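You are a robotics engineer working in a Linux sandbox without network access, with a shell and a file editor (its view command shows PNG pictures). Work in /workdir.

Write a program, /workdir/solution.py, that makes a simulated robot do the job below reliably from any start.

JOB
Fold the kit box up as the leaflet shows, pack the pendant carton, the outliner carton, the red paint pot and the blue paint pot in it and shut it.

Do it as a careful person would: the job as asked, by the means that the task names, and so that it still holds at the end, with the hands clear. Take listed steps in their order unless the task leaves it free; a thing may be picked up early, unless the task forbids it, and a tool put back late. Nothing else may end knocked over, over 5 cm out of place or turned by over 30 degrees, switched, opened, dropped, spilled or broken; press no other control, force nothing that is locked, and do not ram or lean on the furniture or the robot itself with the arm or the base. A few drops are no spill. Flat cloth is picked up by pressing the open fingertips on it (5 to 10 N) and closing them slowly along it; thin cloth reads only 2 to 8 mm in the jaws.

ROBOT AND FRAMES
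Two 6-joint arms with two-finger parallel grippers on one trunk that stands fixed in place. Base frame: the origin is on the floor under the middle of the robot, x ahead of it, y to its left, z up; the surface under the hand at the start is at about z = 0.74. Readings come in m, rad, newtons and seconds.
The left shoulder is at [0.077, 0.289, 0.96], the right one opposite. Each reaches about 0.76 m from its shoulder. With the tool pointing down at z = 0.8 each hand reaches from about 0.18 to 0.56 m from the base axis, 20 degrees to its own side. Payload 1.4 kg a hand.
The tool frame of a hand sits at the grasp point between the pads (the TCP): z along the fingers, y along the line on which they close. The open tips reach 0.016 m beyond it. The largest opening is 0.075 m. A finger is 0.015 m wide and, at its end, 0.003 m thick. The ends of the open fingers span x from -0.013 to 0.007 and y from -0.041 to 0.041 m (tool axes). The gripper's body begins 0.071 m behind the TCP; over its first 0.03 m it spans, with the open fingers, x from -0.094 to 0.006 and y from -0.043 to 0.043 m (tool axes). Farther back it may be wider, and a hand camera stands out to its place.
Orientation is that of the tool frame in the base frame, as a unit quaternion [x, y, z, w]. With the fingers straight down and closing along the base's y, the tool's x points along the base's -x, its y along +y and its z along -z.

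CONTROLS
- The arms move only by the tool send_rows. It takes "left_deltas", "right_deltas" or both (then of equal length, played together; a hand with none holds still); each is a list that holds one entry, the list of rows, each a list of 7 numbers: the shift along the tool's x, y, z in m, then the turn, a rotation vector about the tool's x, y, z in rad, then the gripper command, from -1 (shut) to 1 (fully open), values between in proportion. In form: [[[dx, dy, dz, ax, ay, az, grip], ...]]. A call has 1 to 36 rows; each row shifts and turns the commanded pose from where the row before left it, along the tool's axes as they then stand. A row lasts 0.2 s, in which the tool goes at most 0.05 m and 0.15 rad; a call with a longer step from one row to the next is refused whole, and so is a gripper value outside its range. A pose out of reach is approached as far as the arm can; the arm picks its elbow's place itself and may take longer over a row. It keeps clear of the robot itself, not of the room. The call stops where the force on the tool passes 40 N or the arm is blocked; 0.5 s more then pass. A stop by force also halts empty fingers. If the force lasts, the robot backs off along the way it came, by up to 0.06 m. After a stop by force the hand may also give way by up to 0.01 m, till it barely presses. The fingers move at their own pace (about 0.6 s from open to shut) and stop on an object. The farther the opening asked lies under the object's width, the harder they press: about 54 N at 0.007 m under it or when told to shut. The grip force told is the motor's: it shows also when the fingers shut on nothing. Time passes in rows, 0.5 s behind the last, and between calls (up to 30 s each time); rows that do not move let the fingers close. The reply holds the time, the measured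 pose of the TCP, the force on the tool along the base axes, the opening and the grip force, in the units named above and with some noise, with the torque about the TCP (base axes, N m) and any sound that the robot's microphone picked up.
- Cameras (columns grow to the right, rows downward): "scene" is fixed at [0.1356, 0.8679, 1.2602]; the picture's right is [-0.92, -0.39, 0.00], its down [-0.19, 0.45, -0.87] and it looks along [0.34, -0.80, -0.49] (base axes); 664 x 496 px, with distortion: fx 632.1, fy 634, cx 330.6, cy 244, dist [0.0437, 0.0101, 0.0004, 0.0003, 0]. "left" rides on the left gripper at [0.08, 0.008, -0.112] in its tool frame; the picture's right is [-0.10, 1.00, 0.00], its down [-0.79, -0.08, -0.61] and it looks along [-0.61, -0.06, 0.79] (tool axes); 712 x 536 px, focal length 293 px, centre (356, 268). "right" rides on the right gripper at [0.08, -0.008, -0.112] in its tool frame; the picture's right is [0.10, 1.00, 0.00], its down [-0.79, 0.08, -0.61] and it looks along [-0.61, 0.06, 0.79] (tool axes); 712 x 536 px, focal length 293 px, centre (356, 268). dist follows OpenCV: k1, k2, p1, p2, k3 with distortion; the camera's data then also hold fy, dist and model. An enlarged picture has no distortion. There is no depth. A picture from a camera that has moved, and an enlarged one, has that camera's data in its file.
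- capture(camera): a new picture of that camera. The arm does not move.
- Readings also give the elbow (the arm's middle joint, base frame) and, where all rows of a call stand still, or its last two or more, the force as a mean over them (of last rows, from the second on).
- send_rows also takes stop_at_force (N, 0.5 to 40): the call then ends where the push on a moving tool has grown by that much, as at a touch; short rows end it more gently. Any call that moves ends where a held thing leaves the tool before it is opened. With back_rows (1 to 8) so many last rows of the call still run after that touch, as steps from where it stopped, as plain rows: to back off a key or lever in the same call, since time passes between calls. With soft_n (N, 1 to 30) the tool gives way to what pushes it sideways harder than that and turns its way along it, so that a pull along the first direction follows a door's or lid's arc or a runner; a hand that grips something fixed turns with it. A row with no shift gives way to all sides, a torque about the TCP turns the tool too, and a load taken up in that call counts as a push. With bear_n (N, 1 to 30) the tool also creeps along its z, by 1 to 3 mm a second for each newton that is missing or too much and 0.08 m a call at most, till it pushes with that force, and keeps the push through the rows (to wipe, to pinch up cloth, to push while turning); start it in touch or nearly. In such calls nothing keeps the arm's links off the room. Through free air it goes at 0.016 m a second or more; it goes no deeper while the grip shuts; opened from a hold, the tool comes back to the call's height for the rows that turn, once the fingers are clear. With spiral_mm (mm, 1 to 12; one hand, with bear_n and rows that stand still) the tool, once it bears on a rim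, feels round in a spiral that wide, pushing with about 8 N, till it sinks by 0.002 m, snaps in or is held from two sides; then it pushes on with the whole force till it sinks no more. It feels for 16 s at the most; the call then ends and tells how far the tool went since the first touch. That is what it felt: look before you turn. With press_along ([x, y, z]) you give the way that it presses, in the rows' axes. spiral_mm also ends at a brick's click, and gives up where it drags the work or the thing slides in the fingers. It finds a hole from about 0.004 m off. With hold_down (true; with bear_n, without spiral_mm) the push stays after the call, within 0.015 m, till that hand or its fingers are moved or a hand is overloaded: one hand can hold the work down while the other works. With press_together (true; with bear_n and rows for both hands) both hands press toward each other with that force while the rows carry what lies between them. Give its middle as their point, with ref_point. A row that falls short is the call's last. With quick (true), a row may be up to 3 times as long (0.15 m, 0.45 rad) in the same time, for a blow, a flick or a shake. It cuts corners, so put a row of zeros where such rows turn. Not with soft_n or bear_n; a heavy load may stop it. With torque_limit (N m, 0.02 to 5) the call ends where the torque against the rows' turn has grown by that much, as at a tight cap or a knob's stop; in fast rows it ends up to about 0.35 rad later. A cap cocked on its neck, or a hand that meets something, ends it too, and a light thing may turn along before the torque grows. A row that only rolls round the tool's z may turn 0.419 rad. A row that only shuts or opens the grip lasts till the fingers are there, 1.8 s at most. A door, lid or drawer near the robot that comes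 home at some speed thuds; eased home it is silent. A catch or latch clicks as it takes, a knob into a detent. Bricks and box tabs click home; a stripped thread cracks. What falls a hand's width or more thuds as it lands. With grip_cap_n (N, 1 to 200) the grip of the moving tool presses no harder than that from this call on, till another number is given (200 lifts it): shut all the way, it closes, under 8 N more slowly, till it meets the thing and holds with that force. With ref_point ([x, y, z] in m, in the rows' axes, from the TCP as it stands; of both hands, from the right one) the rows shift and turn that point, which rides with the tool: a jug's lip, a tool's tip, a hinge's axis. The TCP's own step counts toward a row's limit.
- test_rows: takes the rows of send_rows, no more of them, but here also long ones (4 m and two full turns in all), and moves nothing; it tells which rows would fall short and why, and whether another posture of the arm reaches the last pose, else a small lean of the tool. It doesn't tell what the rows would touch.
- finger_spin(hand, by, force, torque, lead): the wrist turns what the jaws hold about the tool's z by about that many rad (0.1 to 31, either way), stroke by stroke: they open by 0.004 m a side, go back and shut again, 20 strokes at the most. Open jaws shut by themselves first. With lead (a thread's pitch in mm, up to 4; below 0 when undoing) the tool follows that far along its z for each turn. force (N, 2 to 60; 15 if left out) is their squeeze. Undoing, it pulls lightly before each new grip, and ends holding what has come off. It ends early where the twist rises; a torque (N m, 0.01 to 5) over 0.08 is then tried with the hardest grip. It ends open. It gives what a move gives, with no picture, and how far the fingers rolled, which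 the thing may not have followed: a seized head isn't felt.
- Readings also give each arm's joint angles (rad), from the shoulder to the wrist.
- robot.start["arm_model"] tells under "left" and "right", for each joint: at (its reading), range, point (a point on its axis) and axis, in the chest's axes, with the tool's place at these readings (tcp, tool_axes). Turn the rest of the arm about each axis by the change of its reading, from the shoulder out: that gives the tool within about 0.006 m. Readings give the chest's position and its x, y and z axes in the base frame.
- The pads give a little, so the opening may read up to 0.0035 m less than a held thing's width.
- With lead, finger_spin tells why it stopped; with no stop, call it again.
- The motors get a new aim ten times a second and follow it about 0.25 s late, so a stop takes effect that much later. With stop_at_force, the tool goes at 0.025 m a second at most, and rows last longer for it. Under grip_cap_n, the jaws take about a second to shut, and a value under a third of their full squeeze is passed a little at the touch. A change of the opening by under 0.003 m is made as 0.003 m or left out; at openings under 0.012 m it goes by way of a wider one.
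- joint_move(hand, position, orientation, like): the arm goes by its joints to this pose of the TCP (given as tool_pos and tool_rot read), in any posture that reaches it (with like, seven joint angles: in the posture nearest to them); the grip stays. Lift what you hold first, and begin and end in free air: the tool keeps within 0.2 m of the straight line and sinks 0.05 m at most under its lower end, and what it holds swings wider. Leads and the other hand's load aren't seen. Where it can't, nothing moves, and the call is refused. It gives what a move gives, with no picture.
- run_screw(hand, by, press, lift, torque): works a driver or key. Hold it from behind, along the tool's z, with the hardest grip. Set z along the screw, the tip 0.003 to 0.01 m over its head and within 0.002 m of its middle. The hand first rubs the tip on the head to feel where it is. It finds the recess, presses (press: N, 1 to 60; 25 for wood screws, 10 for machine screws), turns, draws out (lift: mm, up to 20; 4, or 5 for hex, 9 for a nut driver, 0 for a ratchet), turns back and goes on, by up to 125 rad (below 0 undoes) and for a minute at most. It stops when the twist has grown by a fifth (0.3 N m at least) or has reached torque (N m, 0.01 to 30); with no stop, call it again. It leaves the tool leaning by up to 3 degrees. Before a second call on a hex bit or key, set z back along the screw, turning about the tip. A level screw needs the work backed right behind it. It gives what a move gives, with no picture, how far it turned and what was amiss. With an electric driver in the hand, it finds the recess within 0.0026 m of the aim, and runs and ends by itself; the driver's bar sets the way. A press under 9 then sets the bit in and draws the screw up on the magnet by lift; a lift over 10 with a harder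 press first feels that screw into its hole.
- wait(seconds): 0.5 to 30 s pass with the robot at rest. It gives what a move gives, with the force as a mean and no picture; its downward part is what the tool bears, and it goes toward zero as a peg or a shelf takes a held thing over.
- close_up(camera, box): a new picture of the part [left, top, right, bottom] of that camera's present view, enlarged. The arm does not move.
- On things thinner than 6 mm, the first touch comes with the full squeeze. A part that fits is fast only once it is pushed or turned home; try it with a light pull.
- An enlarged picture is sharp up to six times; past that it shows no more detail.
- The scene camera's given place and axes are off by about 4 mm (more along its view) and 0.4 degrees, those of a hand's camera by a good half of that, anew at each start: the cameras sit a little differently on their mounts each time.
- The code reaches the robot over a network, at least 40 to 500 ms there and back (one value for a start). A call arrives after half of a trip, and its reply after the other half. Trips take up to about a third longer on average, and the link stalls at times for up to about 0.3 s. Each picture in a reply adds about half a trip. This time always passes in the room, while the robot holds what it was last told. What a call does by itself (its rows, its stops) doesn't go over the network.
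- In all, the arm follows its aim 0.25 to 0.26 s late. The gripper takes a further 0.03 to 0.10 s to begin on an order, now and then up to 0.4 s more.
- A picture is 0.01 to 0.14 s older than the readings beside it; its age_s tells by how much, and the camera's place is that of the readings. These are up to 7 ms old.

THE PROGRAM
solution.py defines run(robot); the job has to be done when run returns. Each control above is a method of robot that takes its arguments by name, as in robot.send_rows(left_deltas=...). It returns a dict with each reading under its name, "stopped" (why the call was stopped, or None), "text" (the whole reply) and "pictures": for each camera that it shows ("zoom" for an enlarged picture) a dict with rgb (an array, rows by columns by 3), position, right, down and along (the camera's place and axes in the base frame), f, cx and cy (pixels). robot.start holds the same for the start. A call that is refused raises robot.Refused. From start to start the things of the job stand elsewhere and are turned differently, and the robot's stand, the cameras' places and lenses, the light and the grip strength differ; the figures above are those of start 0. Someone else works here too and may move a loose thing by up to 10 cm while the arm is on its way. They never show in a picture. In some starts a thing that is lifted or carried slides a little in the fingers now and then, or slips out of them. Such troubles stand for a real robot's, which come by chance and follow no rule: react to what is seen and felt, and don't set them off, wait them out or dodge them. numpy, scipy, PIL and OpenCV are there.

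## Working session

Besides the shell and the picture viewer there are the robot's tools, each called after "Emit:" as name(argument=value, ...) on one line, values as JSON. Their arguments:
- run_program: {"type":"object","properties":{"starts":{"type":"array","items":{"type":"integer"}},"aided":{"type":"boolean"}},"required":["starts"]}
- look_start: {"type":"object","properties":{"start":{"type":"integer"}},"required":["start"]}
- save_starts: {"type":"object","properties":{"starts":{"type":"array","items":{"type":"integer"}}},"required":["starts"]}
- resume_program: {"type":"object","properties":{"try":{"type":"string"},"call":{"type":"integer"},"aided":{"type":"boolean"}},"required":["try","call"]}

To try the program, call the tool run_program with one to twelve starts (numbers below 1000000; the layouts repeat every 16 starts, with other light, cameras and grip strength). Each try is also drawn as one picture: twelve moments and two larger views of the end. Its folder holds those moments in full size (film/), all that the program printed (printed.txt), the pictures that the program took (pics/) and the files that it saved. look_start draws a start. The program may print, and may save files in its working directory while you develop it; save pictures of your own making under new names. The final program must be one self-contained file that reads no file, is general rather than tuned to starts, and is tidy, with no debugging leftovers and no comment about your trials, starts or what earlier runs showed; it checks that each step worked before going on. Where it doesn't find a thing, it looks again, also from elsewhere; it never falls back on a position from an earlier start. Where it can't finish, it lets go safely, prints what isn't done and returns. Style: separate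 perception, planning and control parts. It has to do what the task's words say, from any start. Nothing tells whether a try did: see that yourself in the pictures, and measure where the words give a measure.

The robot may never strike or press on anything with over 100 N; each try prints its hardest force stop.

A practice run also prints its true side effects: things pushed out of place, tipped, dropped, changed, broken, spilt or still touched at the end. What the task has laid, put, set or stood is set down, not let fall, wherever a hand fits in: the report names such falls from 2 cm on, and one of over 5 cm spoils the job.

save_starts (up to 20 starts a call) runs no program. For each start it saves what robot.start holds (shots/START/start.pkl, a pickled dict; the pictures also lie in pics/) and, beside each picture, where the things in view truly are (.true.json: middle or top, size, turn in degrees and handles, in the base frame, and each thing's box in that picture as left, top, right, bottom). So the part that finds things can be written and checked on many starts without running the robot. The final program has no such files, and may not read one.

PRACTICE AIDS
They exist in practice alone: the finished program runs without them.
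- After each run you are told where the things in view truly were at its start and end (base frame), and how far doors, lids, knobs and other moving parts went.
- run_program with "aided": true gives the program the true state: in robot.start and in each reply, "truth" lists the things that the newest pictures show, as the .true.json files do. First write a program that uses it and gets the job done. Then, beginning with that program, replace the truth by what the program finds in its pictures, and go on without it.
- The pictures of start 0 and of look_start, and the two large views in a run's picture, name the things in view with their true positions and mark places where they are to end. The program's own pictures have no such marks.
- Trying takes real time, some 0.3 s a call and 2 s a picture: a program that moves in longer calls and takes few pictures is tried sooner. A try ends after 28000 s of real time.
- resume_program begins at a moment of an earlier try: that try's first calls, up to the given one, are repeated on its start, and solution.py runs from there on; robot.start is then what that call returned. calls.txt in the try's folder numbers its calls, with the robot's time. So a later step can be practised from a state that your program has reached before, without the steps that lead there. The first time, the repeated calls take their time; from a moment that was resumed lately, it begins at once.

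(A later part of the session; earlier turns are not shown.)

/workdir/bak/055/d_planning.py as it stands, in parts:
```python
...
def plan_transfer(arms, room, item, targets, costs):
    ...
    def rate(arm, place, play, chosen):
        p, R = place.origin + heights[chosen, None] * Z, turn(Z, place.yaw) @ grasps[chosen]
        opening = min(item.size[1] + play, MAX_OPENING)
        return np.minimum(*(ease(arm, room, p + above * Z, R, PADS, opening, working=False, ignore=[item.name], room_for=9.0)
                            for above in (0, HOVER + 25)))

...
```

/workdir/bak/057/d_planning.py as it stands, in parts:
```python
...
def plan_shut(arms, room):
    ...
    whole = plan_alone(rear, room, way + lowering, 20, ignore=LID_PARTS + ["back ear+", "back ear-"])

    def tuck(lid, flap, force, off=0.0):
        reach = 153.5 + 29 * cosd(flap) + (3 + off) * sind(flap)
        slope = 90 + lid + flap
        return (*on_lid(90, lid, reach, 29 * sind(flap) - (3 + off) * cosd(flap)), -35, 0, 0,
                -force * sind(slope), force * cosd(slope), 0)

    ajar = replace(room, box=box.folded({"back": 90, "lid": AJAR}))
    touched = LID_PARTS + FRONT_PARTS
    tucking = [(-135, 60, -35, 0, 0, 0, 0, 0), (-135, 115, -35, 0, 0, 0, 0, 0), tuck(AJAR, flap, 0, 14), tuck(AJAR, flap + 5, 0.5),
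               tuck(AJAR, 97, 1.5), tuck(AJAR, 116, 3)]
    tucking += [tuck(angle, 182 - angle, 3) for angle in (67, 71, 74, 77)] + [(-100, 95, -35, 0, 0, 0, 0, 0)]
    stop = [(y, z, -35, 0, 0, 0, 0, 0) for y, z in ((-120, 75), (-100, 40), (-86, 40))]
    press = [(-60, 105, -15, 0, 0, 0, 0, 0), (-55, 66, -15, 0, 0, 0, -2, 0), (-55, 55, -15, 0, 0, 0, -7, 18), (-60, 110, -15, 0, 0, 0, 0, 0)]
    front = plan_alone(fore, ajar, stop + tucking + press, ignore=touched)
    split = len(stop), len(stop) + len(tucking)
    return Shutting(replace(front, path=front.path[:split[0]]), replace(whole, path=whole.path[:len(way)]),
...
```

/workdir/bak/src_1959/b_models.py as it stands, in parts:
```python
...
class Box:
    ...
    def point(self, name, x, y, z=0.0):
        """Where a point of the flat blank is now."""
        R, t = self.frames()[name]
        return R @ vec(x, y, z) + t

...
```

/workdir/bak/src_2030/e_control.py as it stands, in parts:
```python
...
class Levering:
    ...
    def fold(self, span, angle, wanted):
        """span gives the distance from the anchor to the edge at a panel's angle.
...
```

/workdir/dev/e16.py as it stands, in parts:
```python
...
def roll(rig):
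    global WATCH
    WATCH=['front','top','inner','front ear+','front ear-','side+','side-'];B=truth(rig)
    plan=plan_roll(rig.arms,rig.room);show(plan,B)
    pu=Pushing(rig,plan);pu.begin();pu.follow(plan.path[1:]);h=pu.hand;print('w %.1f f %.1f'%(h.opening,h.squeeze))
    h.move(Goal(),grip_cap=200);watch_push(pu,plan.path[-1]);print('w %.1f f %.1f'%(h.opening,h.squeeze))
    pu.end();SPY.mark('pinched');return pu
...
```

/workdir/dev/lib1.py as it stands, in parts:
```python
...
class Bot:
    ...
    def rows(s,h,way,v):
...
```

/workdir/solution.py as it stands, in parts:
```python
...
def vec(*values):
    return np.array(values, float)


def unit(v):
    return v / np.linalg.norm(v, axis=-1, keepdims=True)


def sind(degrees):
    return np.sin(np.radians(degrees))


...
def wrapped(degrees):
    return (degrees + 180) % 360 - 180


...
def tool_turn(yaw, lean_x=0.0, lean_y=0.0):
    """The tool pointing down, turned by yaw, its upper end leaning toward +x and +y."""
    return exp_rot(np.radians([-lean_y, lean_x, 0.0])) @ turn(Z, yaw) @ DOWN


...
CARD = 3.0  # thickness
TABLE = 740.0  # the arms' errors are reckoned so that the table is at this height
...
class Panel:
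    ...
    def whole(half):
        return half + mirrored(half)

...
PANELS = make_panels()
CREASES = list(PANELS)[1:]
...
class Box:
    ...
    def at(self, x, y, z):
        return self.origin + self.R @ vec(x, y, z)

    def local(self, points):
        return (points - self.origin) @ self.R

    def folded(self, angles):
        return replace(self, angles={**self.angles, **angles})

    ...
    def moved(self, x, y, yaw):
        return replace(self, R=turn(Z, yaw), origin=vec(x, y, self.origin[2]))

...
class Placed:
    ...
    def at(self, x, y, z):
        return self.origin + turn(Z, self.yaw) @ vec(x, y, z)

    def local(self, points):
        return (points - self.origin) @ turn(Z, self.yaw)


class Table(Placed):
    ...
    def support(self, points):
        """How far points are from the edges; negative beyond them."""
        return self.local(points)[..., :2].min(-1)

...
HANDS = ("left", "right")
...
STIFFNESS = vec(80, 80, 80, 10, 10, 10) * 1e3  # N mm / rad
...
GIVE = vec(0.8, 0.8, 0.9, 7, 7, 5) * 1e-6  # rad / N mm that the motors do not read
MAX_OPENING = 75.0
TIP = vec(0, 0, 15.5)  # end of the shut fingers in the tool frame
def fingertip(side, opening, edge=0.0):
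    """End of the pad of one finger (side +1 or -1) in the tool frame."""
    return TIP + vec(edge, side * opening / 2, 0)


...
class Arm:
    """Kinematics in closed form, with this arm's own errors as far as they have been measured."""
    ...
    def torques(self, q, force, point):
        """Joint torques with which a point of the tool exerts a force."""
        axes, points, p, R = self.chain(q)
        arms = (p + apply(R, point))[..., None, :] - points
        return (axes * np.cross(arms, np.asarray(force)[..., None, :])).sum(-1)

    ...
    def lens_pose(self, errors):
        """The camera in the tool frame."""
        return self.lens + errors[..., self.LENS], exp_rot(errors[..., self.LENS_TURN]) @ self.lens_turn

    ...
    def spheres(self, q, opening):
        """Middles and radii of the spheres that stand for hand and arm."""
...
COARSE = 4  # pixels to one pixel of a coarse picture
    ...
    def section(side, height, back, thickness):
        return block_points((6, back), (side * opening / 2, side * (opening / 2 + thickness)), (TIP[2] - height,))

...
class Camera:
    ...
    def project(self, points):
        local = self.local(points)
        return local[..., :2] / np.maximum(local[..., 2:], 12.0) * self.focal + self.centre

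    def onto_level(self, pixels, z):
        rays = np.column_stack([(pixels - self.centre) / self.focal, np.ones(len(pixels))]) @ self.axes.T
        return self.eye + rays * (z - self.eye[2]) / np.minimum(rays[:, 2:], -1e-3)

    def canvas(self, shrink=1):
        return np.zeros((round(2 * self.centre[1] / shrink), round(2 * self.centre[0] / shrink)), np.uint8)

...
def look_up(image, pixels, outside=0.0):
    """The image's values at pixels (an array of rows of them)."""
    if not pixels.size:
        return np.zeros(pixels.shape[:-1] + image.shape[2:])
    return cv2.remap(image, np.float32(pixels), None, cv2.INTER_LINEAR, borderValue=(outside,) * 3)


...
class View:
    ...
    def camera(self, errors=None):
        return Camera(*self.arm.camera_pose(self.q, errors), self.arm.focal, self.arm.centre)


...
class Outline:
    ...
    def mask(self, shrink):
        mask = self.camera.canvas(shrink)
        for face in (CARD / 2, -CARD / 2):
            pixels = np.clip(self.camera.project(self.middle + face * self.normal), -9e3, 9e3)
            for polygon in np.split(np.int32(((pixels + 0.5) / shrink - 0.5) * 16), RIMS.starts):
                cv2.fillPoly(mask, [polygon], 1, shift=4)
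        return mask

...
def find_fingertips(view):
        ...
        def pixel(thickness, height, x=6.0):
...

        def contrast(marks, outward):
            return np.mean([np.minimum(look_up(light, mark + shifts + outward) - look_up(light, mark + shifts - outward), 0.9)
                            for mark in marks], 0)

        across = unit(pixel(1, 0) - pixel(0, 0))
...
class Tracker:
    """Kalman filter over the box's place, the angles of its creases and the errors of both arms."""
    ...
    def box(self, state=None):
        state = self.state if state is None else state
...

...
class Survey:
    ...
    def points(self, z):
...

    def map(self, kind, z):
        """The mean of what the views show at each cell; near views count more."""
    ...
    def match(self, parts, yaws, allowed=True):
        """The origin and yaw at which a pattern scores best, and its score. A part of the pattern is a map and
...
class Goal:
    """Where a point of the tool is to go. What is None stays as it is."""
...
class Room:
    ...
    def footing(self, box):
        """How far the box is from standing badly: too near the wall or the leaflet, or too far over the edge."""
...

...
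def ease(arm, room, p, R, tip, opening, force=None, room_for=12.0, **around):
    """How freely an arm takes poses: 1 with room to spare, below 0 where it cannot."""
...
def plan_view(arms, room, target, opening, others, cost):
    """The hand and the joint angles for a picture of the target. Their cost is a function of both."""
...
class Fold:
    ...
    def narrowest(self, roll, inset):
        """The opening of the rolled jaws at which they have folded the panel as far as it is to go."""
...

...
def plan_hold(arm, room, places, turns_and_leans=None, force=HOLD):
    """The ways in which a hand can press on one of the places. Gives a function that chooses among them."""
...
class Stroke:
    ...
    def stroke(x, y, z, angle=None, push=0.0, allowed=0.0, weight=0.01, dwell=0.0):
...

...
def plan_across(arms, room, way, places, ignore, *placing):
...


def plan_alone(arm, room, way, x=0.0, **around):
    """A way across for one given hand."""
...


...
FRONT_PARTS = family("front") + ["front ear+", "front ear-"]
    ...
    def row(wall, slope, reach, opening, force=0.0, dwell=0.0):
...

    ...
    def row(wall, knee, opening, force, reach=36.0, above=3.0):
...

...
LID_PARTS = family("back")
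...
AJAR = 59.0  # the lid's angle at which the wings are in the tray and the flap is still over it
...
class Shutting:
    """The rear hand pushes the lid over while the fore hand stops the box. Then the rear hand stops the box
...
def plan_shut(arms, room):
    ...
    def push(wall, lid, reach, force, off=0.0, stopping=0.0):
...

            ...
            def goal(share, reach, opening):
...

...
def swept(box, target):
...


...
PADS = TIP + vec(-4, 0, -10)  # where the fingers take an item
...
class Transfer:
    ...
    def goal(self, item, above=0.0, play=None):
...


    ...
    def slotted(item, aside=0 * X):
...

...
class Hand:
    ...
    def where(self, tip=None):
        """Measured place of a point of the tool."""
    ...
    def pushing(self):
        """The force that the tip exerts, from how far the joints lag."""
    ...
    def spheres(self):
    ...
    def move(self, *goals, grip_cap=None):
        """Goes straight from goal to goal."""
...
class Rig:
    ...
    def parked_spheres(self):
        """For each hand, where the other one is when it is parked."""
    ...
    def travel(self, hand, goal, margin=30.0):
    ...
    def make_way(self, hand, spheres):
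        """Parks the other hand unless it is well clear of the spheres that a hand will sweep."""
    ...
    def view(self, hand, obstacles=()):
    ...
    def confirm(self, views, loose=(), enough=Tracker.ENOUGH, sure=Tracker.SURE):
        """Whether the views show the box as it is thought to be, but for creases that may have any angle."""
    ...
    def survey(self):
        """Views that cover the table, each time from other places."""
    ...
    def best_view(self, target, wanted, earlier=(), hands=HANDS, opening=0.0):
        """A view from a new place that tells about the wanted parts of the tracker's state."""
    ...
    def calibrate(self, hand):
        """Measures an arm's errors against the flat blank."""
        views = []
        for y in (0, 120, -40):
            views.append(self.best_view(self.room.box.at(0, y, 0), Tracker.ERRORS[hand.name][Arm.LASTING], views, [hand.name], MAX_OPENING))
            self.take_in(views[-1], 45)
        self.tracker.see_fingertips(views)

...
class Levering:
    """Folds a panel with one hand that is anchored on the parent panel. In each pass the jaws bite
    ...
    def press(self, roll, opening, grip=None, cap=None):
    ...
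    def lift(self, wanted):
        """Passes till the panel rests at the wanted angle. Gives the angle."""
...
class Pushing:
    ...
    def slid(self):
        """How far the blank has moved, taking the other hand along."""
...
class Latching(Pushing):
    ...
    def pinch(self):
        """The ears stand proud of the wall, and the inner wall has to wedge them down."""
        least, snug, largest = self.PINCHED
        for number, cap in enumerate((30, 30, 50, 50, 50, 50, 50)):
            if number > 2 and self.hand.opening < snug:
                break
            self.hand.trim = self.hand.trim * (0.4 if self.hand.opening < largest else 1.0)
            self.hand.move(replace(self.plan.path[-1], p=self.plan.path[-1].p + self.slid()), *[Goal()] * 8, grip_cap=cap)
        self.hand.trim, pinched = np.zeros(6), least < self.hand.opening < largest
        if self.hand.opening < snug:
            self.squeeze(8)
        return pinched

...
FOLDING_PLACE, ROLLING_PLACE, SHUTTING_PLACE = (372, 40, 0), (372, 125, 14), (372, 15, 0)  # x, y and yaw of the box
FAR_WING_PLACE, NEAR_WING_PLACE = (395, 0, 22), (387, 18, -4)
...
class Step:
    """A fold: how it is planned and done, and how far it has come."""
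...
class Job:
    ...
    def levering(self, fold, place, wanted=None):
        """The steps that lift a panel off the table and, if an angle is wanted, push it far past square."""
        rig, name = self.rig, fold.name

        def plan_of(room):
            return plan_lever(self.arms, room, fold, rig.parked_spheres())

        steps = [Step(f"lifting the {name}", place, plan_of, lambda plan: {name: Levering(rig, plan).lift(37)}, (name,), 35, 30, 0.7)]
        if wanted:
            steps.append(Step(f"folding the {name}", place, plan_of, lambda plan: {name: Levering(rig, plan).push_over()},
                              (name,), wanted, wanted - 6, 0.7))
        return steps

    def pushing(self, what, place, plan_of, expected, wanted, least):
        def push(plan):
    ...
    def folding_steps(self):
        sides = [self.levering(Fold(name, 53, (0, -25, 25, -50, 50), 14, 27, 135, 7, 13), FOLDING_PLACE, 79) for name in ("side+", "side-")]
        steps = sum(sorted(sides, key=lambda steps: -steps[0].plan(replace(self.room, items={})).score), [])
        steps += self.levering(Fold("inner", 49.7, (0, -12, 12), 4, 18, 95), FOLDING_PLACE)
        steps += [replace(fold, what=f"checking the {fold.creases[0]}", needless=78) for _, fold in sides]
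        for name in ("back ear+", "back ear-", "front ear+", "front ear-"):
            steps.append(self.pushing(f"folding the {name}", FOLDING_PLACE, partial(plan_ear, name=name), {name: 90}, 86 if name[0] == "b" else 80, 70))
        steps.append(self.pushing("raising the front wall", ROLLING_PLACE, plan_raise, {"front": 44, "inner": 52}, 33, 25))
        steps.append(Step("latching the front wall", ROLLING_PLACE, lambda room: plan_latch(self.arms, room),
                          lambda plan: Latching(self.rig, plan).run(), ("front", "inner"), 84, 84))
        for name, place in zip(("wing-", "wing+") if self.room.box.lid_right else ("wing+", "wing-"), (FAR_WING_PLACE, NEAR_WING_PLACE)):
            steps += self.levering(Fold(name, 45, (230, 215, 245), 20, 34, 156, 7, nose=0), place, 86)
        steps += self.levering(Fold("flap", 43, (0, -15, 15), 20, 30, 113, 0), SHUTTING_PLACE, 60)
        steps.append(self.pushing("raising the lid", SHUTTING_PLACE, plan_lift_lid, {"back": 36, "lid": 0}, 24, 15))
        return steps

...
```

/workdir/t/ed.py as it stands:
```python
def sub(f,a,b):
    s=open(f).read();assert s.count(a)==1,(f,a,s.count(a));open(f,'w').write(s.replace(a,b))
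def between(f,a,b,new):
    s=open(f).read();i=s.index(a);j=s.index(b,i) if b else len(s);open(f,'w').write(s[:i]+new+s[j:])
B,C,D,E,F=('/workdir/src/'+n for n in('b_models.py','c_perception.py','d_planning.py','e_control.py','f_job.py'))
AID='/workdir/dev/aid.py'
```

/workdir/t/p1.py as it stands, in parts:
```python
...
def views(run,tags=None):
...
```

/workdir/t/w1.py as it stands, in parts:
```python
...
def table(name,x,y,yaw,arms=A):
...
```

```bash
cd /workdir; grep -n "onto_level" dev/aid.py t/*.py | head -3; awk 'length>120{print FILENAME":"FNR": "$0}' src/*.py | sed 's/^src\///; s/_[a-z]*\.py//'
```

```text
b:103:         return self.moved(x, y, self.yaw + (share if turn_share is None else turn_share) * wrapped(other.yaw - self.yaw))
b:183:         return np.hypot(np.maximum(np.maximum(before, z - self.HEIGHT), 0), np.maximum(np.abs(y) - self.WIDTH / 2 - 15, 0))
b:260:     LASTING, LOCAL, SHIFT, DROOP, LENS, LENS_TURN = (slice(a, b) for a, b in zip((0, 6, 12, 15, 16, 19), (6, 12, 15, 16, 19, 22)))
b:261:     ERROR_SPREAD = np.r_[np.radians([0.6, 0.8, 0.8, 2.5, 2.5, 2.5] + [0.22] * 6), [25] * 3, 0.012, [2.5] * 3, [0.005] * 3]
b:328:         return errors[..., self.LASTING] + errors[..., self.LOCAL] + GIVE * self.torques(q, -14.0 * Z, vec(-44, 0, -100))
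c:15:     return ([np.vstack([section(side, *a), section(side, *b)]) for side in (1, -1) for a, b in zip(sections, sections[1:])]
c:133:         self.points, self.outward, self.panel, self.straight = rows[:, :2], rows[:, 2:4], np.int32(rows[:, 4]), rows[:, 5] > 0
c:138:         self.low, self.high = (np.array([end(panel.outline, 0) for panel in PANELS.values()]) for end in (np.min, np.max))
c:192:         hit = (point + (eye - point) * (point[..., 2] / np.where(crossed, point[..., 2] - eye[..., 2], 1))[..., None])[..., :2]
c:218:     fall = (brown[:, :-6] - brown[:, 6:]) * ((brown[:, :-6] > 0.14) & (brown[:, 6:] < 0.17) & free[:, :-6] & free[:, 6:])
c:240:     return (outline.mask(COARSE) * view.coarse_card).sum() * pixel ** 2 + 30 * np.clip((dark - 0.04) / 0.04, -1, 1).sum()
c:269:             return np.mean([np.minimum(look_up(light, mark + shifts + outward) - look_up(light, mark + shifts - outward), 0.9)
c:279:             found.append((TIP + vec(6, side * (view.opening / 2 + 1.5), 0), pixel(1.5, 0) + shifts.reshape(-1, 2)[best]))
c:287:     ERRORS = {name: 3 + len(CREASES) + i * len(Arm.ERROR_SPREAD) + np.arange(len(Arm.ERROR_SPREAD)) for i, name in enumerate(HANDS)}
c:348:         pull = np.column_stack([normals, -(normals * local[:, :2]).sum(1) / local[:, 2]]) * scale[:, None] @ camera.axes.T
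c:370:                     parts.append((slopes, doubt * noise, find(view, marks, radius), np.full(len(noise), find is find_borders)))
c:392:             seen = np.array([Camera(*arm.lens_pose(each), arm.focal, arm.centre).project(points[chosen].mean(0)) for each in errors])
c:463:         self.grid = np.stack(np.meshgrid(*(m + np.arange(-h, h, cell) for m, h in zip(middle, half)), indexing="ij"), -1)
c:474:             seen = (look_up(view.free, pixels) > 0.99) * (local[..., 2] > 40) * (400 / np.linalg.norm(local, axis=-1)) ** 3
c:513:     origin, yaw, score = survey.match(parts, table.yaw + np.arange(-50, 51, 2), table.support(survey.points(TABLE)) > 150)
d:94:             pressing = q[reached] + arm.torques(q[reached], force, np.broadcast_to(tip, q.shape[:-1] + (3,))[reached]) / STIFFNESS
d:165:         return pivot + CARD / 2 * Z + place * box.R[:, :2] @ np.abs(PANELS[self.name].axis) - inset * unit(out * (1, 1, 0))
d:193:         alike = sum(0.25 + 0.3 * (miss.lean == self.lean) for miss in misses if (miss.hand, miss.side) == (self.hand, self.side))
d:206:     feet = {place: foot for place, foot in feet.items() if room.table.support(np.array([foot, foot + span * out])).min() > 12}
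d:353:         points.append(stroke.goal.p - np.maximum(over, 0)[:, None] * (0 * X if stroke.facing is None else stroke.facing))
d:444:         return (*on_inner_wall(wall, slope, reach), slope - 90, opening, 0, force * sind(wall), force * cosd(wall), dwell)
d:462:                 force * np.interp(slope, (100, 180, 240), (1, 0, -0.3)), force * np.interp(slope, (100, 160), (0, -1)), 0)
d:468:     way += [row(*each) for each in ((92, 72, 55, 2.5, 30), (91, 92, 55, 3.5), (91, 112, 52, 4), (90, 135, 46, 4), (88, 155, 38, 4))
d:471:     return plan_across(arms, room, way, [(x, y) for y in (65, 108, 160) for x in (0, -35, 35)], FRONT_PARTS, -46, (-22,))
d:489:     choose = plan_hold(arms[HANDS[roll.hand == "left"]], replace(room, box=box), ridge[None], (turns[across], leans[across]), 32)
d:549:     place = on_lid(wall, lid, 153.5 + reach * cosd(flap) + (3 + off) * sind(flap), reach * sind(flap) - (3 + off) * cosd(flap))
d:581:     way += [push(angle, max(lid, 6), reach, 1) for angle, reach in ((60, 128), (73, 105), (86, 78)) if angle > wall + 10]
d:592:     front = plan_alone(fore, replace(room, box=box.folded({"back": 90, "lid": AJAR})), sum(parts, []), ignore=LID_PARTS + FRONT_PARTS)
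d:595:     return Shutting(stop, replace(whole, path=whole.path[:len(way)]), back_off, tuck, replace(whole, path=whole.path[len(way):]), press)
d:625:                          + [goal(share, 30, 0) for share in np.linspace(0, 1, 7)[1:]] + [goal(1, 30, 44), goal(1, 90, 44)])
d:643:         if min(map(room.footing, swept(box, stage))) >= min(room.footing(box) - 2, -8) and abs(wrapped(stage.yaw - box.yaw)) < 50:
d:683:         return np.minimum(*(ease(arm, room, p + above * Z, R, PADS, min(item.size[1] + play, MAX_OPENING), working=False,
d:705:     """Places on the table for an item, clear of the box at all of some places. Gives their costs, too, the least first."""
d:745:             scores = np.min([ease(arm, bare, p, turns, lowest_tip(turns), 0, -PULL * Z, others=others[hand]) for p in points], 0)
d:769:         return replace(item, origin=room.box.at(*(vec(-x if room.box.lid_right else x, y, CARD) + aside)), yaw=room.box.yaw + yaw)
d:776:     neighbours = [other if other.origin[2] > TABLE else slotted(other) for other in room.items.values() if other.name != item.name]
e:269:                     hand.move(Goal(hand.where(), grip=min(hand.opening + play, MAX_OPENING) if hand.opening > 2 else 0), *[Goal()] * 3)
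e:301:                 self.travel(hand, Goal((p + shift) * (1, side, 1), tool_turn(side * yaw, lean_x, side * lean_y), 0 * X, 0.0))
e:306:         name, q = plan_view({name: self.arms[name] for name in hands}, self.room, target, opening, self.parked_spheres(), cost)
e:308:         self.make_way(hand, np.vstack([np.column_stack(hand.arm.spheres(each, opening)) for each in np.linspace(hand.aim, q, 4)]))
e:342:             room.items[name] = replace(item, origin=item.origin + CARD * Z * (np.abs(room.box.local(item.origin)).max() < 75))
e:356:             views.append(self.best_view(self.room.box.at(0, y, 0), Tracker.ERRORS[hand.name][Arm.LASTING], views, [hand.name], MAX_OPENING))
e:458:                 self.press(roll, hand.opening - 3, max(hand.opening - (17 if flat else 13), fold.narrowest(roll, inset) - 4), cap)
e:474:             if after == before < 8 or not rig.confirm([rig.view(self.hand)], [name]) or not before + 3 < self.angle < wanted:
e:589:             self.hand.move(replace(self.plan.path[-1], p=self.plan.path[-1].p + self.slid()), *[Goal()] * 8, grip_cap=cap)
f:100:         self.move_item(item.name, partial(self.clearing, boxes + later), lambda item: not self.in_the_way(item, boxes, gap))
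f:190:         steps = [Step(f"lifting the {name}", place, plan_of, lambda plan: {name: Levering(rig, plan).lift(37)}, (name,), 35, 30, 0.7)]
f:192:             steps.append(Step(f"folding the {name}", place, plan_of, lambda plan: {name: Levering(rig, plan).push_over()},
f:204:         sides = [self.levering(Fold(name, 53, (0, -25, 25, -50, 50), 14, 27, 135, 7, 13), FOLDING_PLACE, 79) for name in ("side+", "side-")]
f:209:             steps.append(self.pushing(f"folding the {name}", FOLDING_PLACE, partial(plan_ear, name=name), {name: 90}, 86 if name[0] == "b" else 80, 70))
f:210:         steps.append(self.pushing("raising the front wall", ROLLING_PLACE, plan_raise, {"front": 44, "inner": 52}, 33, 25))
f:213:         for name, place in zip(("wing-", "wing+") if self.room.box.lid_right else ("wing+", "wing-"), (FAR_WING_PLACE, NEAR_WING_PLACE)):
f:224:         return Step("shutting the lid", SHUTTING_PLACE, lambda room: plan_shut(self.arms, room), shut, ("lid", "back", "flap"), 85, 83)
```

```bash
cd /workdir/t; cat > e68.py <<'E'
from ed import *
between(C,"    def onto_level(self, pixels, z):","    def canvas(","")
def wrap(f,a,b):
    sub(f,a,b)
sub(B,"""        return self.moved(x, y, self.yaw + (share if turn_share is None else turn_share) * wrapped(other.yaw - self.yaw))""",
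"""        turn_share = share if turn_share is None else turn_share
        return self.moved(x, y, self.yaw + turn_share * wrapped(other.yaw - self.yaw))""")
sub(B,"""        return np.hypot(np.maximum(np.maximum(before, z - self.HEIGHT), 0), np.maximum(np.abs(y) - self.WIDTH / 2 - 15, 0))""",
"""        beside = np.maximum(np.abs(y) - self.WIDTH / 2 - 15, 0)
        return np.hypot(np.maximum(np.maximum(before, z - self.HEIGHT), 0), beside)""")
sub(B,"""    LASTING, LOCAL, SHIFT, DROOP, LENS, LENS_TURN = (slice(a, b) for a, b in zip((0, 6, 12, 15, 16, 19), (6, 12, 15, 16, 19, 22)))""",
"""    LASTING, LOCAL, SHIFT, DROOP = slice(0, 6), slice(6, 12), slice(12, 15), slice(15, 16)
    LENS, LENS_TURN = slice(16, 19), slice(19, 22)""")
sub(B,"""[0.22] * 6), [25] * 3, 0.012,""","""[0.22] * 6),
                         [25] * 3, 0.012,""")
sub(B,"""        return errors[..., self.LASTING] + errors[..., self.LOCAL] + GIVE * self.torques(q, -14.0 * Z, vec(-44, 0, -100))""",
"""        under_weight = GIVE * self.torques(q, -14.0 * Z, vec(-44, 0, -100))
        return errors[..., self.LASTING] + errors[..., self.LOCAL] + under_weight""")
sub(C,"""section(side, *b)]) for side in (1, -1) for a""","""section(side, *b)])
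             for side in (1, -1) for a""")
sub(C,"""        self.points, self.outward, self.panel, self.straight = rows[:, :2], rows[:, 2:4], np.int32(rows[:, 4]), rows[:, 5] > 0""",
"""        self.points, self.outward = rows[:, :2], rows[:, 2:4]
        self.panel, self.straight = np.int32(rows[:, 4]), rows[:, 5] > 0""")
sub(C,"""for panel in PANELS.values()]) for end in (np.min, np.max))""","""for panel in PANELS.values()])
                               for end in (np.min, np.max))""")
sub(C,"""        hit = (point + (eye - point) * (point[..., 2] / np.where(crossed, point[..., 2] - eye[..., 2], 1))[..., None])[..., :2]""",
"""        share = point[..., 2] / np.where(crossed, point[..., 2] - eye[..., 2], 1)
        hit = (point + (eye - point) * share[..., None])[..., :2]""")
sub(C,"""    fall = (brown[:, :-6] - brown[:, 6:]) * ((brown[:, :-6] > 0.14) & (brown[:, 6:] < 0.17) & free[:, :-6] & free[:, 6:])""",
"""    inner, outer = brown[:, :-6], brown[:, 6:]
    fall = (inner - outer) * ((inner > 0.14) & (outer < 0.17) & free[:, :-6] & free[:, 6:])""")
sub(C,"""    return (outline.mask(COARSE) * view.coarse_card).sum() * pixel ** 2 + 30 * np.clip((dark - 0.04) / 0.04, -1, 1).sum()""",
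"""    area = (outline.mask(COARSE) * view.coarse_card).sum() * pixel ** 2
    return area + 30 * np.clip((dark - 0.04) / 0.04, -1, 1).sum()""")
sub(C,"""            return np.mean([np.minimum(look_up(light, mark + shifts + outward) - look_up(light, mark + shifts - outward), 0.9)
                            for mark in marks], 0)""",
"""            rises = [look_up(light, mark + shifts + outward) - look_up(light, mark + shifts - outward) for mark in marks]
            return np.minimum(rises, 0.9).mean(0)""".replace("for mark in marks]","\n                     for mark in marks]").replace(") \n",")\n"))
sub(C,"""            found.append((TIP + vec(6, side * (view.opening / 2 + 1.5), 0), pixel(1.5, 0) + shifts.reshape(-1, 2)[best]))""",
"""            found.append((fingertip(side, view.opening + 3, 6), pixel(1.5, 0) + shifts.reshape(-1, 2)[best]))""")
sub(C,"""    ERRORS = {name: 3 + len(CREASES) + i * len(Arm.ERROR_SPREAD) + np.arange(len(Arm.ERROR_SPREAD)) for i, name in enumerate(HANDS)}""",
"""    ERRORS = dict(zip(HANDS, 3 + len(CREASES) + np.arange(2 * len(Arm.ERROR_SPREAD)).reshape(2, -1)))""")
sub(C,"""        pull = np.column_stack([normals, -(normals * local[:, :2]).sum(1) / local[:, 2]]) * scale[:, None] @ camera.axes.T""",
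"""        with_depth = -(normals * local[:, :2]).sum(1) / local[:, 2]
        pull = np.column_stack([normals, with_depth]) * scale[:, None] @ camera.axes.T""")
sub(C,"""find(view, marks, radius), np.full(len(noise), find is find_borders)))""","""find(view, marks, radius),
                                  np.full(len(noise), find is find_borders)))""")
sub(C,"""            seen = np.array([Camera(*arm.lens_pose(each), arm.focal, arm.centre).project(points[chosen].mean(0)) for each in errors])""",
"""            cameras = [Camera(*arm.lens_pose(each), arm.focal, arm.centre) for each in errors]
            seen = np.array([camera.project(points[chosen].mean(0)) for camera in cameras])""")
sub(C,"""        self.grid = np.stack(np.meshgrid(*(m + np.arange(-h, h, cell) for m, h in zip(middle, half)), indexing="ij"), -1)""",
"""        ticks = (m + np.arange(-h, h, cell) for m, h in zip(middle, half))
        self.grid = np.stack(np.meshgrid(*ticks, indexing="ij"), -1)""")
sub(C,"""            seen = (look_up(view.free, pixels) > 0.99) * (local[..., 2] > 40) * (400 / np.linalg.norm(local, axis=-1)) ** 3""",
"""            nearness = (400 / np.linalg.norm(local, axis=-1)) ** 3
            seen = (look_up(view.free, pixels) > 0.99) * (local[..., 2] > 40) * nearness""")
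sub(C,"""    origin, yaw, score = survey.match(parts, table.yaw + np.arange(-50, 51, 2), table.support(survey.points(TABLE)) > 150)""",
"""    on_table = table.support(survey.points(TABLE)) > 150
    origin, yaw, score = survey.match(parts, table.yaw + np.arange(-50, 51, 2), on_table)""")
sub(D,"""            pressing = q[reached] + arm.torques(q[reached], force, np.broadcast_to(tip, q.shape[:-1] + (3,))[reached]) / STIFFNESS""",
"""            tips = np.broadcast_to(tip, q.shape[:-1] + (3,))[reached]
            pressing = q[reached] + arm.torques(q[reached], force, tips) / STIFFNESS""")
sub(D,"""        return pivot + CARD / 2 * Z + place * box.R[:, :2] @ np.abs(PANELS[self.name].axis) - inset * unit(out * (1, 1, 0))""",
"""        along = box.R[:, :2] @ np.abs(PANELS[self.name].axis)
        return pivot + CARD / 2 * Z + place * along - inset * unit(out * (1, 1, 0))""")
sub(D,"""(miss.lean == self.lean) for miss in misses if""","""(miss.lean == self.lean)
                    for miss in misses if""")
sub(D,"""in feet.items() if room.table.support(np.array([foot""","""in feet.items()
            if room.table.support(np.array([foot""")
sub(D,"""        points.append(stroke.goal.p - np.maximum(over, 0)[:, None] * (0 * X if stroke.facing is None else stroke.facing))""",
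"""        facing = 0 * X if stroke.facing is None else stroke.facing
        points.append(stroke.goal.p - np.maximum(over, 0)[:, None] * facing)""")
sub(D,"""slope - 90, opening, 0, force * sind(wall), force""","""slope - 90, opening, 0,
                force * sind(wall), force""")
sub(D,"""(1, 0, -0.3)), force * np.interp""","""(1, 0, -0.3)),
                force * np.interp""")
sub(D,"""    way += [row(*each) for each in ((92, 72, 55, 2.5, 30), (91, 92, 55, 3.5), (91, 112, 52, 4), (90, 135, 46, 4), (88, 155, 38, 4))
            if each[1] > knee + 12]""","""    rolling = (92, 72, 55, 2.5, 30), (91, 92, 55, 3.5), (91, 112, 52, 4), (90, 135, 46, 4), (88, 155, 38, 4)
    way += [row(*each) for each in rolling if each[1] > knee + 12]""")
sub(D,"""    return plan_across(arms, room, way, [(x, y) for y in (65, 108, 160) for x in (0, -35, 35)], FRONT_PARTS, -46, (-22,))""",
"""    places = [(x, y) for y in (65, 108, 160) for x in (0, -35, 35)]
    return plan_across(arms, room, way, places, FRONT_PARTS, -46, (-22,))""")
sub(D,"""    choose = plan_hold(arms[HANDS[roll.hand == "left"]], replace(room, box=box), ridge[None], (turns[across], leans[across]), 32)""",
"""    presser = arms[HANDS[roll.hand == "left"]]
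    choose = plan_hold(presser, replace(room, box=box), ridge[None], (turns[across], leans[across]), 32)""")
sub(D,"""(3 + off) * sind(flap), reach * sind(flap)""","""(3 + off) * sind(flap),
                   reach * sind(flap)""")
sub(D,"""    way += [push(angle, max(lid, 6), reach, 1) for angle, reach in""","""    way += [push(angle, max(lid, 6), reach, 1)
            for angle, reach in""")
sub(D,"""    front = plan_alone(fore, replace(room, box=box.folded({"back": 90, "lid": AJAR})), sum(parts, []), ignore=LID_PARTS + FRONT_PARTS)""",
"""    ajar = replace(room, box=box.folded({"back": 90, "lid": AJAR}))
    front = plan_alone(fore, ajar, sum(parts, []), ignore=LID_PARTS + FRONT_PARTS)""")
sub(D,"""    return Shutting(stop, replace(whole, path=whole.path[:len(way)]), back_off, tuck, replace(whole, path=whole.path[len(way):]), press)""",
"""    over, lower = replace(whole, path=whole.path[:len(way)]), replace(whole, path=whole.path[len(way):])
    return Shutting(stop, over, back_off, tuck, lower, press)""")
sub(D,"""np.linspace(0, 1, 7)[1:]] + [goal(1, 30, 44)""","""np.linspace(0, 1, 7)[1:]]
                         + [goal(1, 30, 44)""")
sub(D,"""        if min(map(room.footing, swept(box, stage))) >= min(room.footing(box) - 2, -8) and abs(wrapped(stage.yaw - box.yaw)) < 50:""",
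"""        safe = min(map(room.footing, swept(box, stage))) >= min(room.footing(box) - 2, -8)
        if safe and abs(wrapped(stage.yaw - box.yaw)) < 50:""")
sub(D,"""        return np.minimum(*(ease(arm, room, p + above * Z, R, PADS, min(item.size[1] + play, MAX_OPENING), working=False,""",
"""        opening = min(item.size[1] + play, MAX_OPENING)
        return np.minimum(*(ease(arm, room, p + above * Z, R, PADS, opening, working=False,""")
sub(D,"""Places on the table for an item, clear of the box at all of some places. Gives their costs, too, the least first.""",
"""Places on the table for an item, clear of all the boxes, and their costs, the least first.""")
sub(D,"""others=others[hand]) for p in points], 0)""","""others=others[hand])
                             for p in points], 0)""")
sub(D,"""        return replace(item, origin=room.box.at(*(vec(-x if room.box.lid_right else x, y, CARD) + aside)), yaw=room.box.yaw + yaw)""",
"""        place = vec(-x if room.box.lid_right else x, y, CARD) + aside
        return replace(item, origin=room.box.at(*place), yaw=room.box.yaw + yaw)""")
sub(D,"""else slotted(other) for other in room""","""else slotted(other)
                  for other in room""")
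sub(E,"""                    hand.move(Goal(hand.where(), grip=min(hand.opening + play, MAX_OPENING) if hand.opening > 2 else 0), *[Goal()] * 3)""",
"""                    grip = min(hand.opening + play, MAX_OPENING) if hand.opening > 2 else 0
                    hand.move(Goal(hand.where(), grip=grip), *[Goal()] * 3)""")
sub(E,"""                self.travel(hand, Goal((p + shift) * (1, side, 1), tool_turn(side * yaw, lean_x, side * lean_y), 0 * X, 0.0))""",
"""                R = tool_turn(side * yaw, lean_x, side * lean_y)
                self.travel(hand, Goal((p + shift) * (1, side, 1), R, 0 * X, 0.0))""")
sub(E,"""        name, q = plan_view({name: self.arms[name] for name in hands}, self.room, target, opening, self.parked_spheres(), cost)""",
"""        arms = {name: self.arms[name] for name in hands}
        name, q = plan_view(arms, self.room, target, opening, self.parked_spheres(), cost)""")
sub(E,"""        self.make_way(hand, np.vstack([np.column_stack(hand.arm.spheres(each, opening)) for each in np.linspace(hand.aim, q, 4)]))""",
"""        way = np.linspace(hand.aim, q, 4)
        self.make_way(hand, np.vstack([np.column_stack(hand.arm.spheres(each, opening)) for each in way]))""")
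sub(E,"""            room.items[name] = replace(item, origin=item.origin + CARD * Z * (np.abs(room.box.local(item.origin)).max() < 75))""",
"""            in_box = np.abs(room.box.local(item.origin)).max() < 75
            room.items[name] = replace(item, origin=item.origin + CARD * Z * in_box)""")
sub(E,"""        views = []
        for y in (0, 120, -40):
            views.append(self.best_view(self.room.box.at(0, y, 0), Tracker.ERRORS[hand.name][Arm.LASTING], views, [hand.name], MAX_OPENING))""",
"""        views, wanted = [], Tracker.ERRORS[hand.name][Arm.LASTING]
        for y in (0, 120, -40):
            views.append(self.best_view(self.room.box.at(0, y, 0), wanted, views, [hand.name], MAX_OPENING))""")
sub(E,"""                self.press(roll, hand.opening - 3, max(hand.opening - (17 if flat else 13), fold.narrowest(roll, inset) - 4), cap)""",
"""                grip = max(hand.opening - (17 if flat else 13), fold.narrowest(roll, inset) - 4)
                self.press(roll, hand.opening - 3, grip, cap)""")
sub(E,"""            if after == before < 8 or not rig.confirm([rig.view(self.hand)], [name]) or not before + 3 < self.angle < wanted:
                break""","""            missed = after == before < 8
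            if missed or not rig.confirm([rig.view(self.hand)], [name]) or not before + 3 < self.angle < wanted:
                break""")
sub(E,"""        least, snug, largest = self.PINCHED
""","""        (least, snug, largest), goal = self.PINCHED, self.plan.path[-1]
""")
sub(E,"""replace(self.plan.path[-1], p=self.plan.path[-1].p + self.slid())""","""replace(goal, p=goal.p + self.slid())""")
sub(F,"""boxes + later), lambda item:""","""boxes + later),
                       lambda item:""")
between(F,"        steps = [Step(f\"lifting the {name}\"","        return steps\n\n    def pushing",'''        def lift(plan):
            return {name: Levering(rig, plan).lift(37)}

        def push_over(plan):
            return {name: Levering(rig, plan).push_over()}

        steps = [Step(f"lifting the {name}", place, plan_of, lift, (name,), 35, 30, 0.7)]
        if wanted:
            steps.append(Step(f"folding the {name}", place, plan_of, push_over, (name,), wanted, wanted - 6, 0.7))
''')
sub(F,"""FOLDING_PLACE, 79) for name in""","""FOLDING_PLACE, 79)
                 for name in""")
sub(F,"""        for name in ("back ear+", "back ear-", "front ear+", "front ear-"):
            steps.append(self.pushing(f"folding the {name}", FOLDING_PLACE, partial(plan_ear, name=name), {name: 90}, 86 if name[0] == "b" else 80, 70))""",
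"""        for name, wanted in (("back ear+", 86), ("back ear-", 86), ("front ear+", 80), ("front ear-", 80)):
            plan_of = partial(plan_ear, name=name)
            steps.append(self.pushing(f"folding the {name}", FOLDING_PLACE, plan_of, {name: 90}, wanted, 70))""")
sub(F,"""ROLLING_PLACE, plan_raise, {"front": 44""","""ROLLING_PLACE, plan_raise,
                                  {"front": 44""")
sub(F,"""        for name, place in zip(("wing-", "wing+") if self.room.box.lid_right else ("wing+", "wing-"), (FAR_WING_PLACE, NEAR_WING_PLACE)):""",
"""        wings = ("wing-", "wing+") if self.room.box.lid_right else ("wing+", "wing-")
        for name, place in zip(wings, (FAR_WING_PLACE, NEAR_WING_PLACE)):""")
sub(F,"""plan_shut(self.arms, room), shut, ("lid",""","""plan_shut(self.arms, room), shut,
                    ("lid",""")
E
python3 e68.py; cd ..; ./fin.sh; awk 'length>120' solution.py; grep -n "rises" -A3 solution.py | head; ls dry.py sim.py; head -c 1200 dry.py
```

```text
2892 lines; longest 120 over 130: 0 over 120: 0
743:            rises = [look_up(light, mark + shifts + outward) - look_up(light, mark + shifts - outward)
744-                     for mark in marks]
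745:            return np.minimum(rises, 0.9).mean(0)
746-
747-        across = unit(pixel(1, 0) - pixel(0, 0))
748-        heights = (3, 5, 7, 9, 11)
dry.py
sim.py
"offline dry run of solution.py with a perfect robot"
import sys,pickle,json,os,numpy as np,time
sys.path.insert(0,'/workdir/dev')
from kin import *
class Fake:
    Refused=RuntimeError
    def __init__(s,n):
        s.start=pickle.load(open(f'/workdir/shots/{n}/start.pkl','rb'))
        s.start['truth']=[t for c in('scene','left','right') for t in json.load(open(f'/workdir/shots/{n}/pics/000_{c}.true.json'))['things']]
        s.st=dict(s.start);s.k={h:Kin(s.start,h) for h in('left','right')};s.rows=0;s.calls=0
        if 'STATE' in G:
            s.st['truth']=s.start['truth']=[]
            for h,d in G['STATE']['hands'].items(): s.st[h+'_joint angles']=list(np.insert(d['command'],2,0))
    def send_rows(s,**kw):
        s.st=dict(s.st);s.calls+=1
        for h in s.k:
            q=np.array(s.st[h+'_joint angles'])[IDX];p,R=s.k[h].fk(q)
            for r in kw.get(h+'_deltas',[[]])[0]:
                assert np.linalg.norm(r[:3])<=.05 and np.linalg.norm(r[3:6])<=.15;s.rows+=1
                p=p+R@r[:3];R=R@Rot.from_rotvec(r[3:6]).as_matrix();q,_=s.k[h].ik(p,R,q);s.st[h+'_opening']=(r[6]+1)*0.0375
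            s.st[h+'_joint angles']=list(np.insert(q,2,0))
        return s.st
  
```

```bash
cd /workdir; mkdir -p bak/068; cp src/* solution.py bak/068/; python3 -c "import solution"
```

```text
(no output)
```

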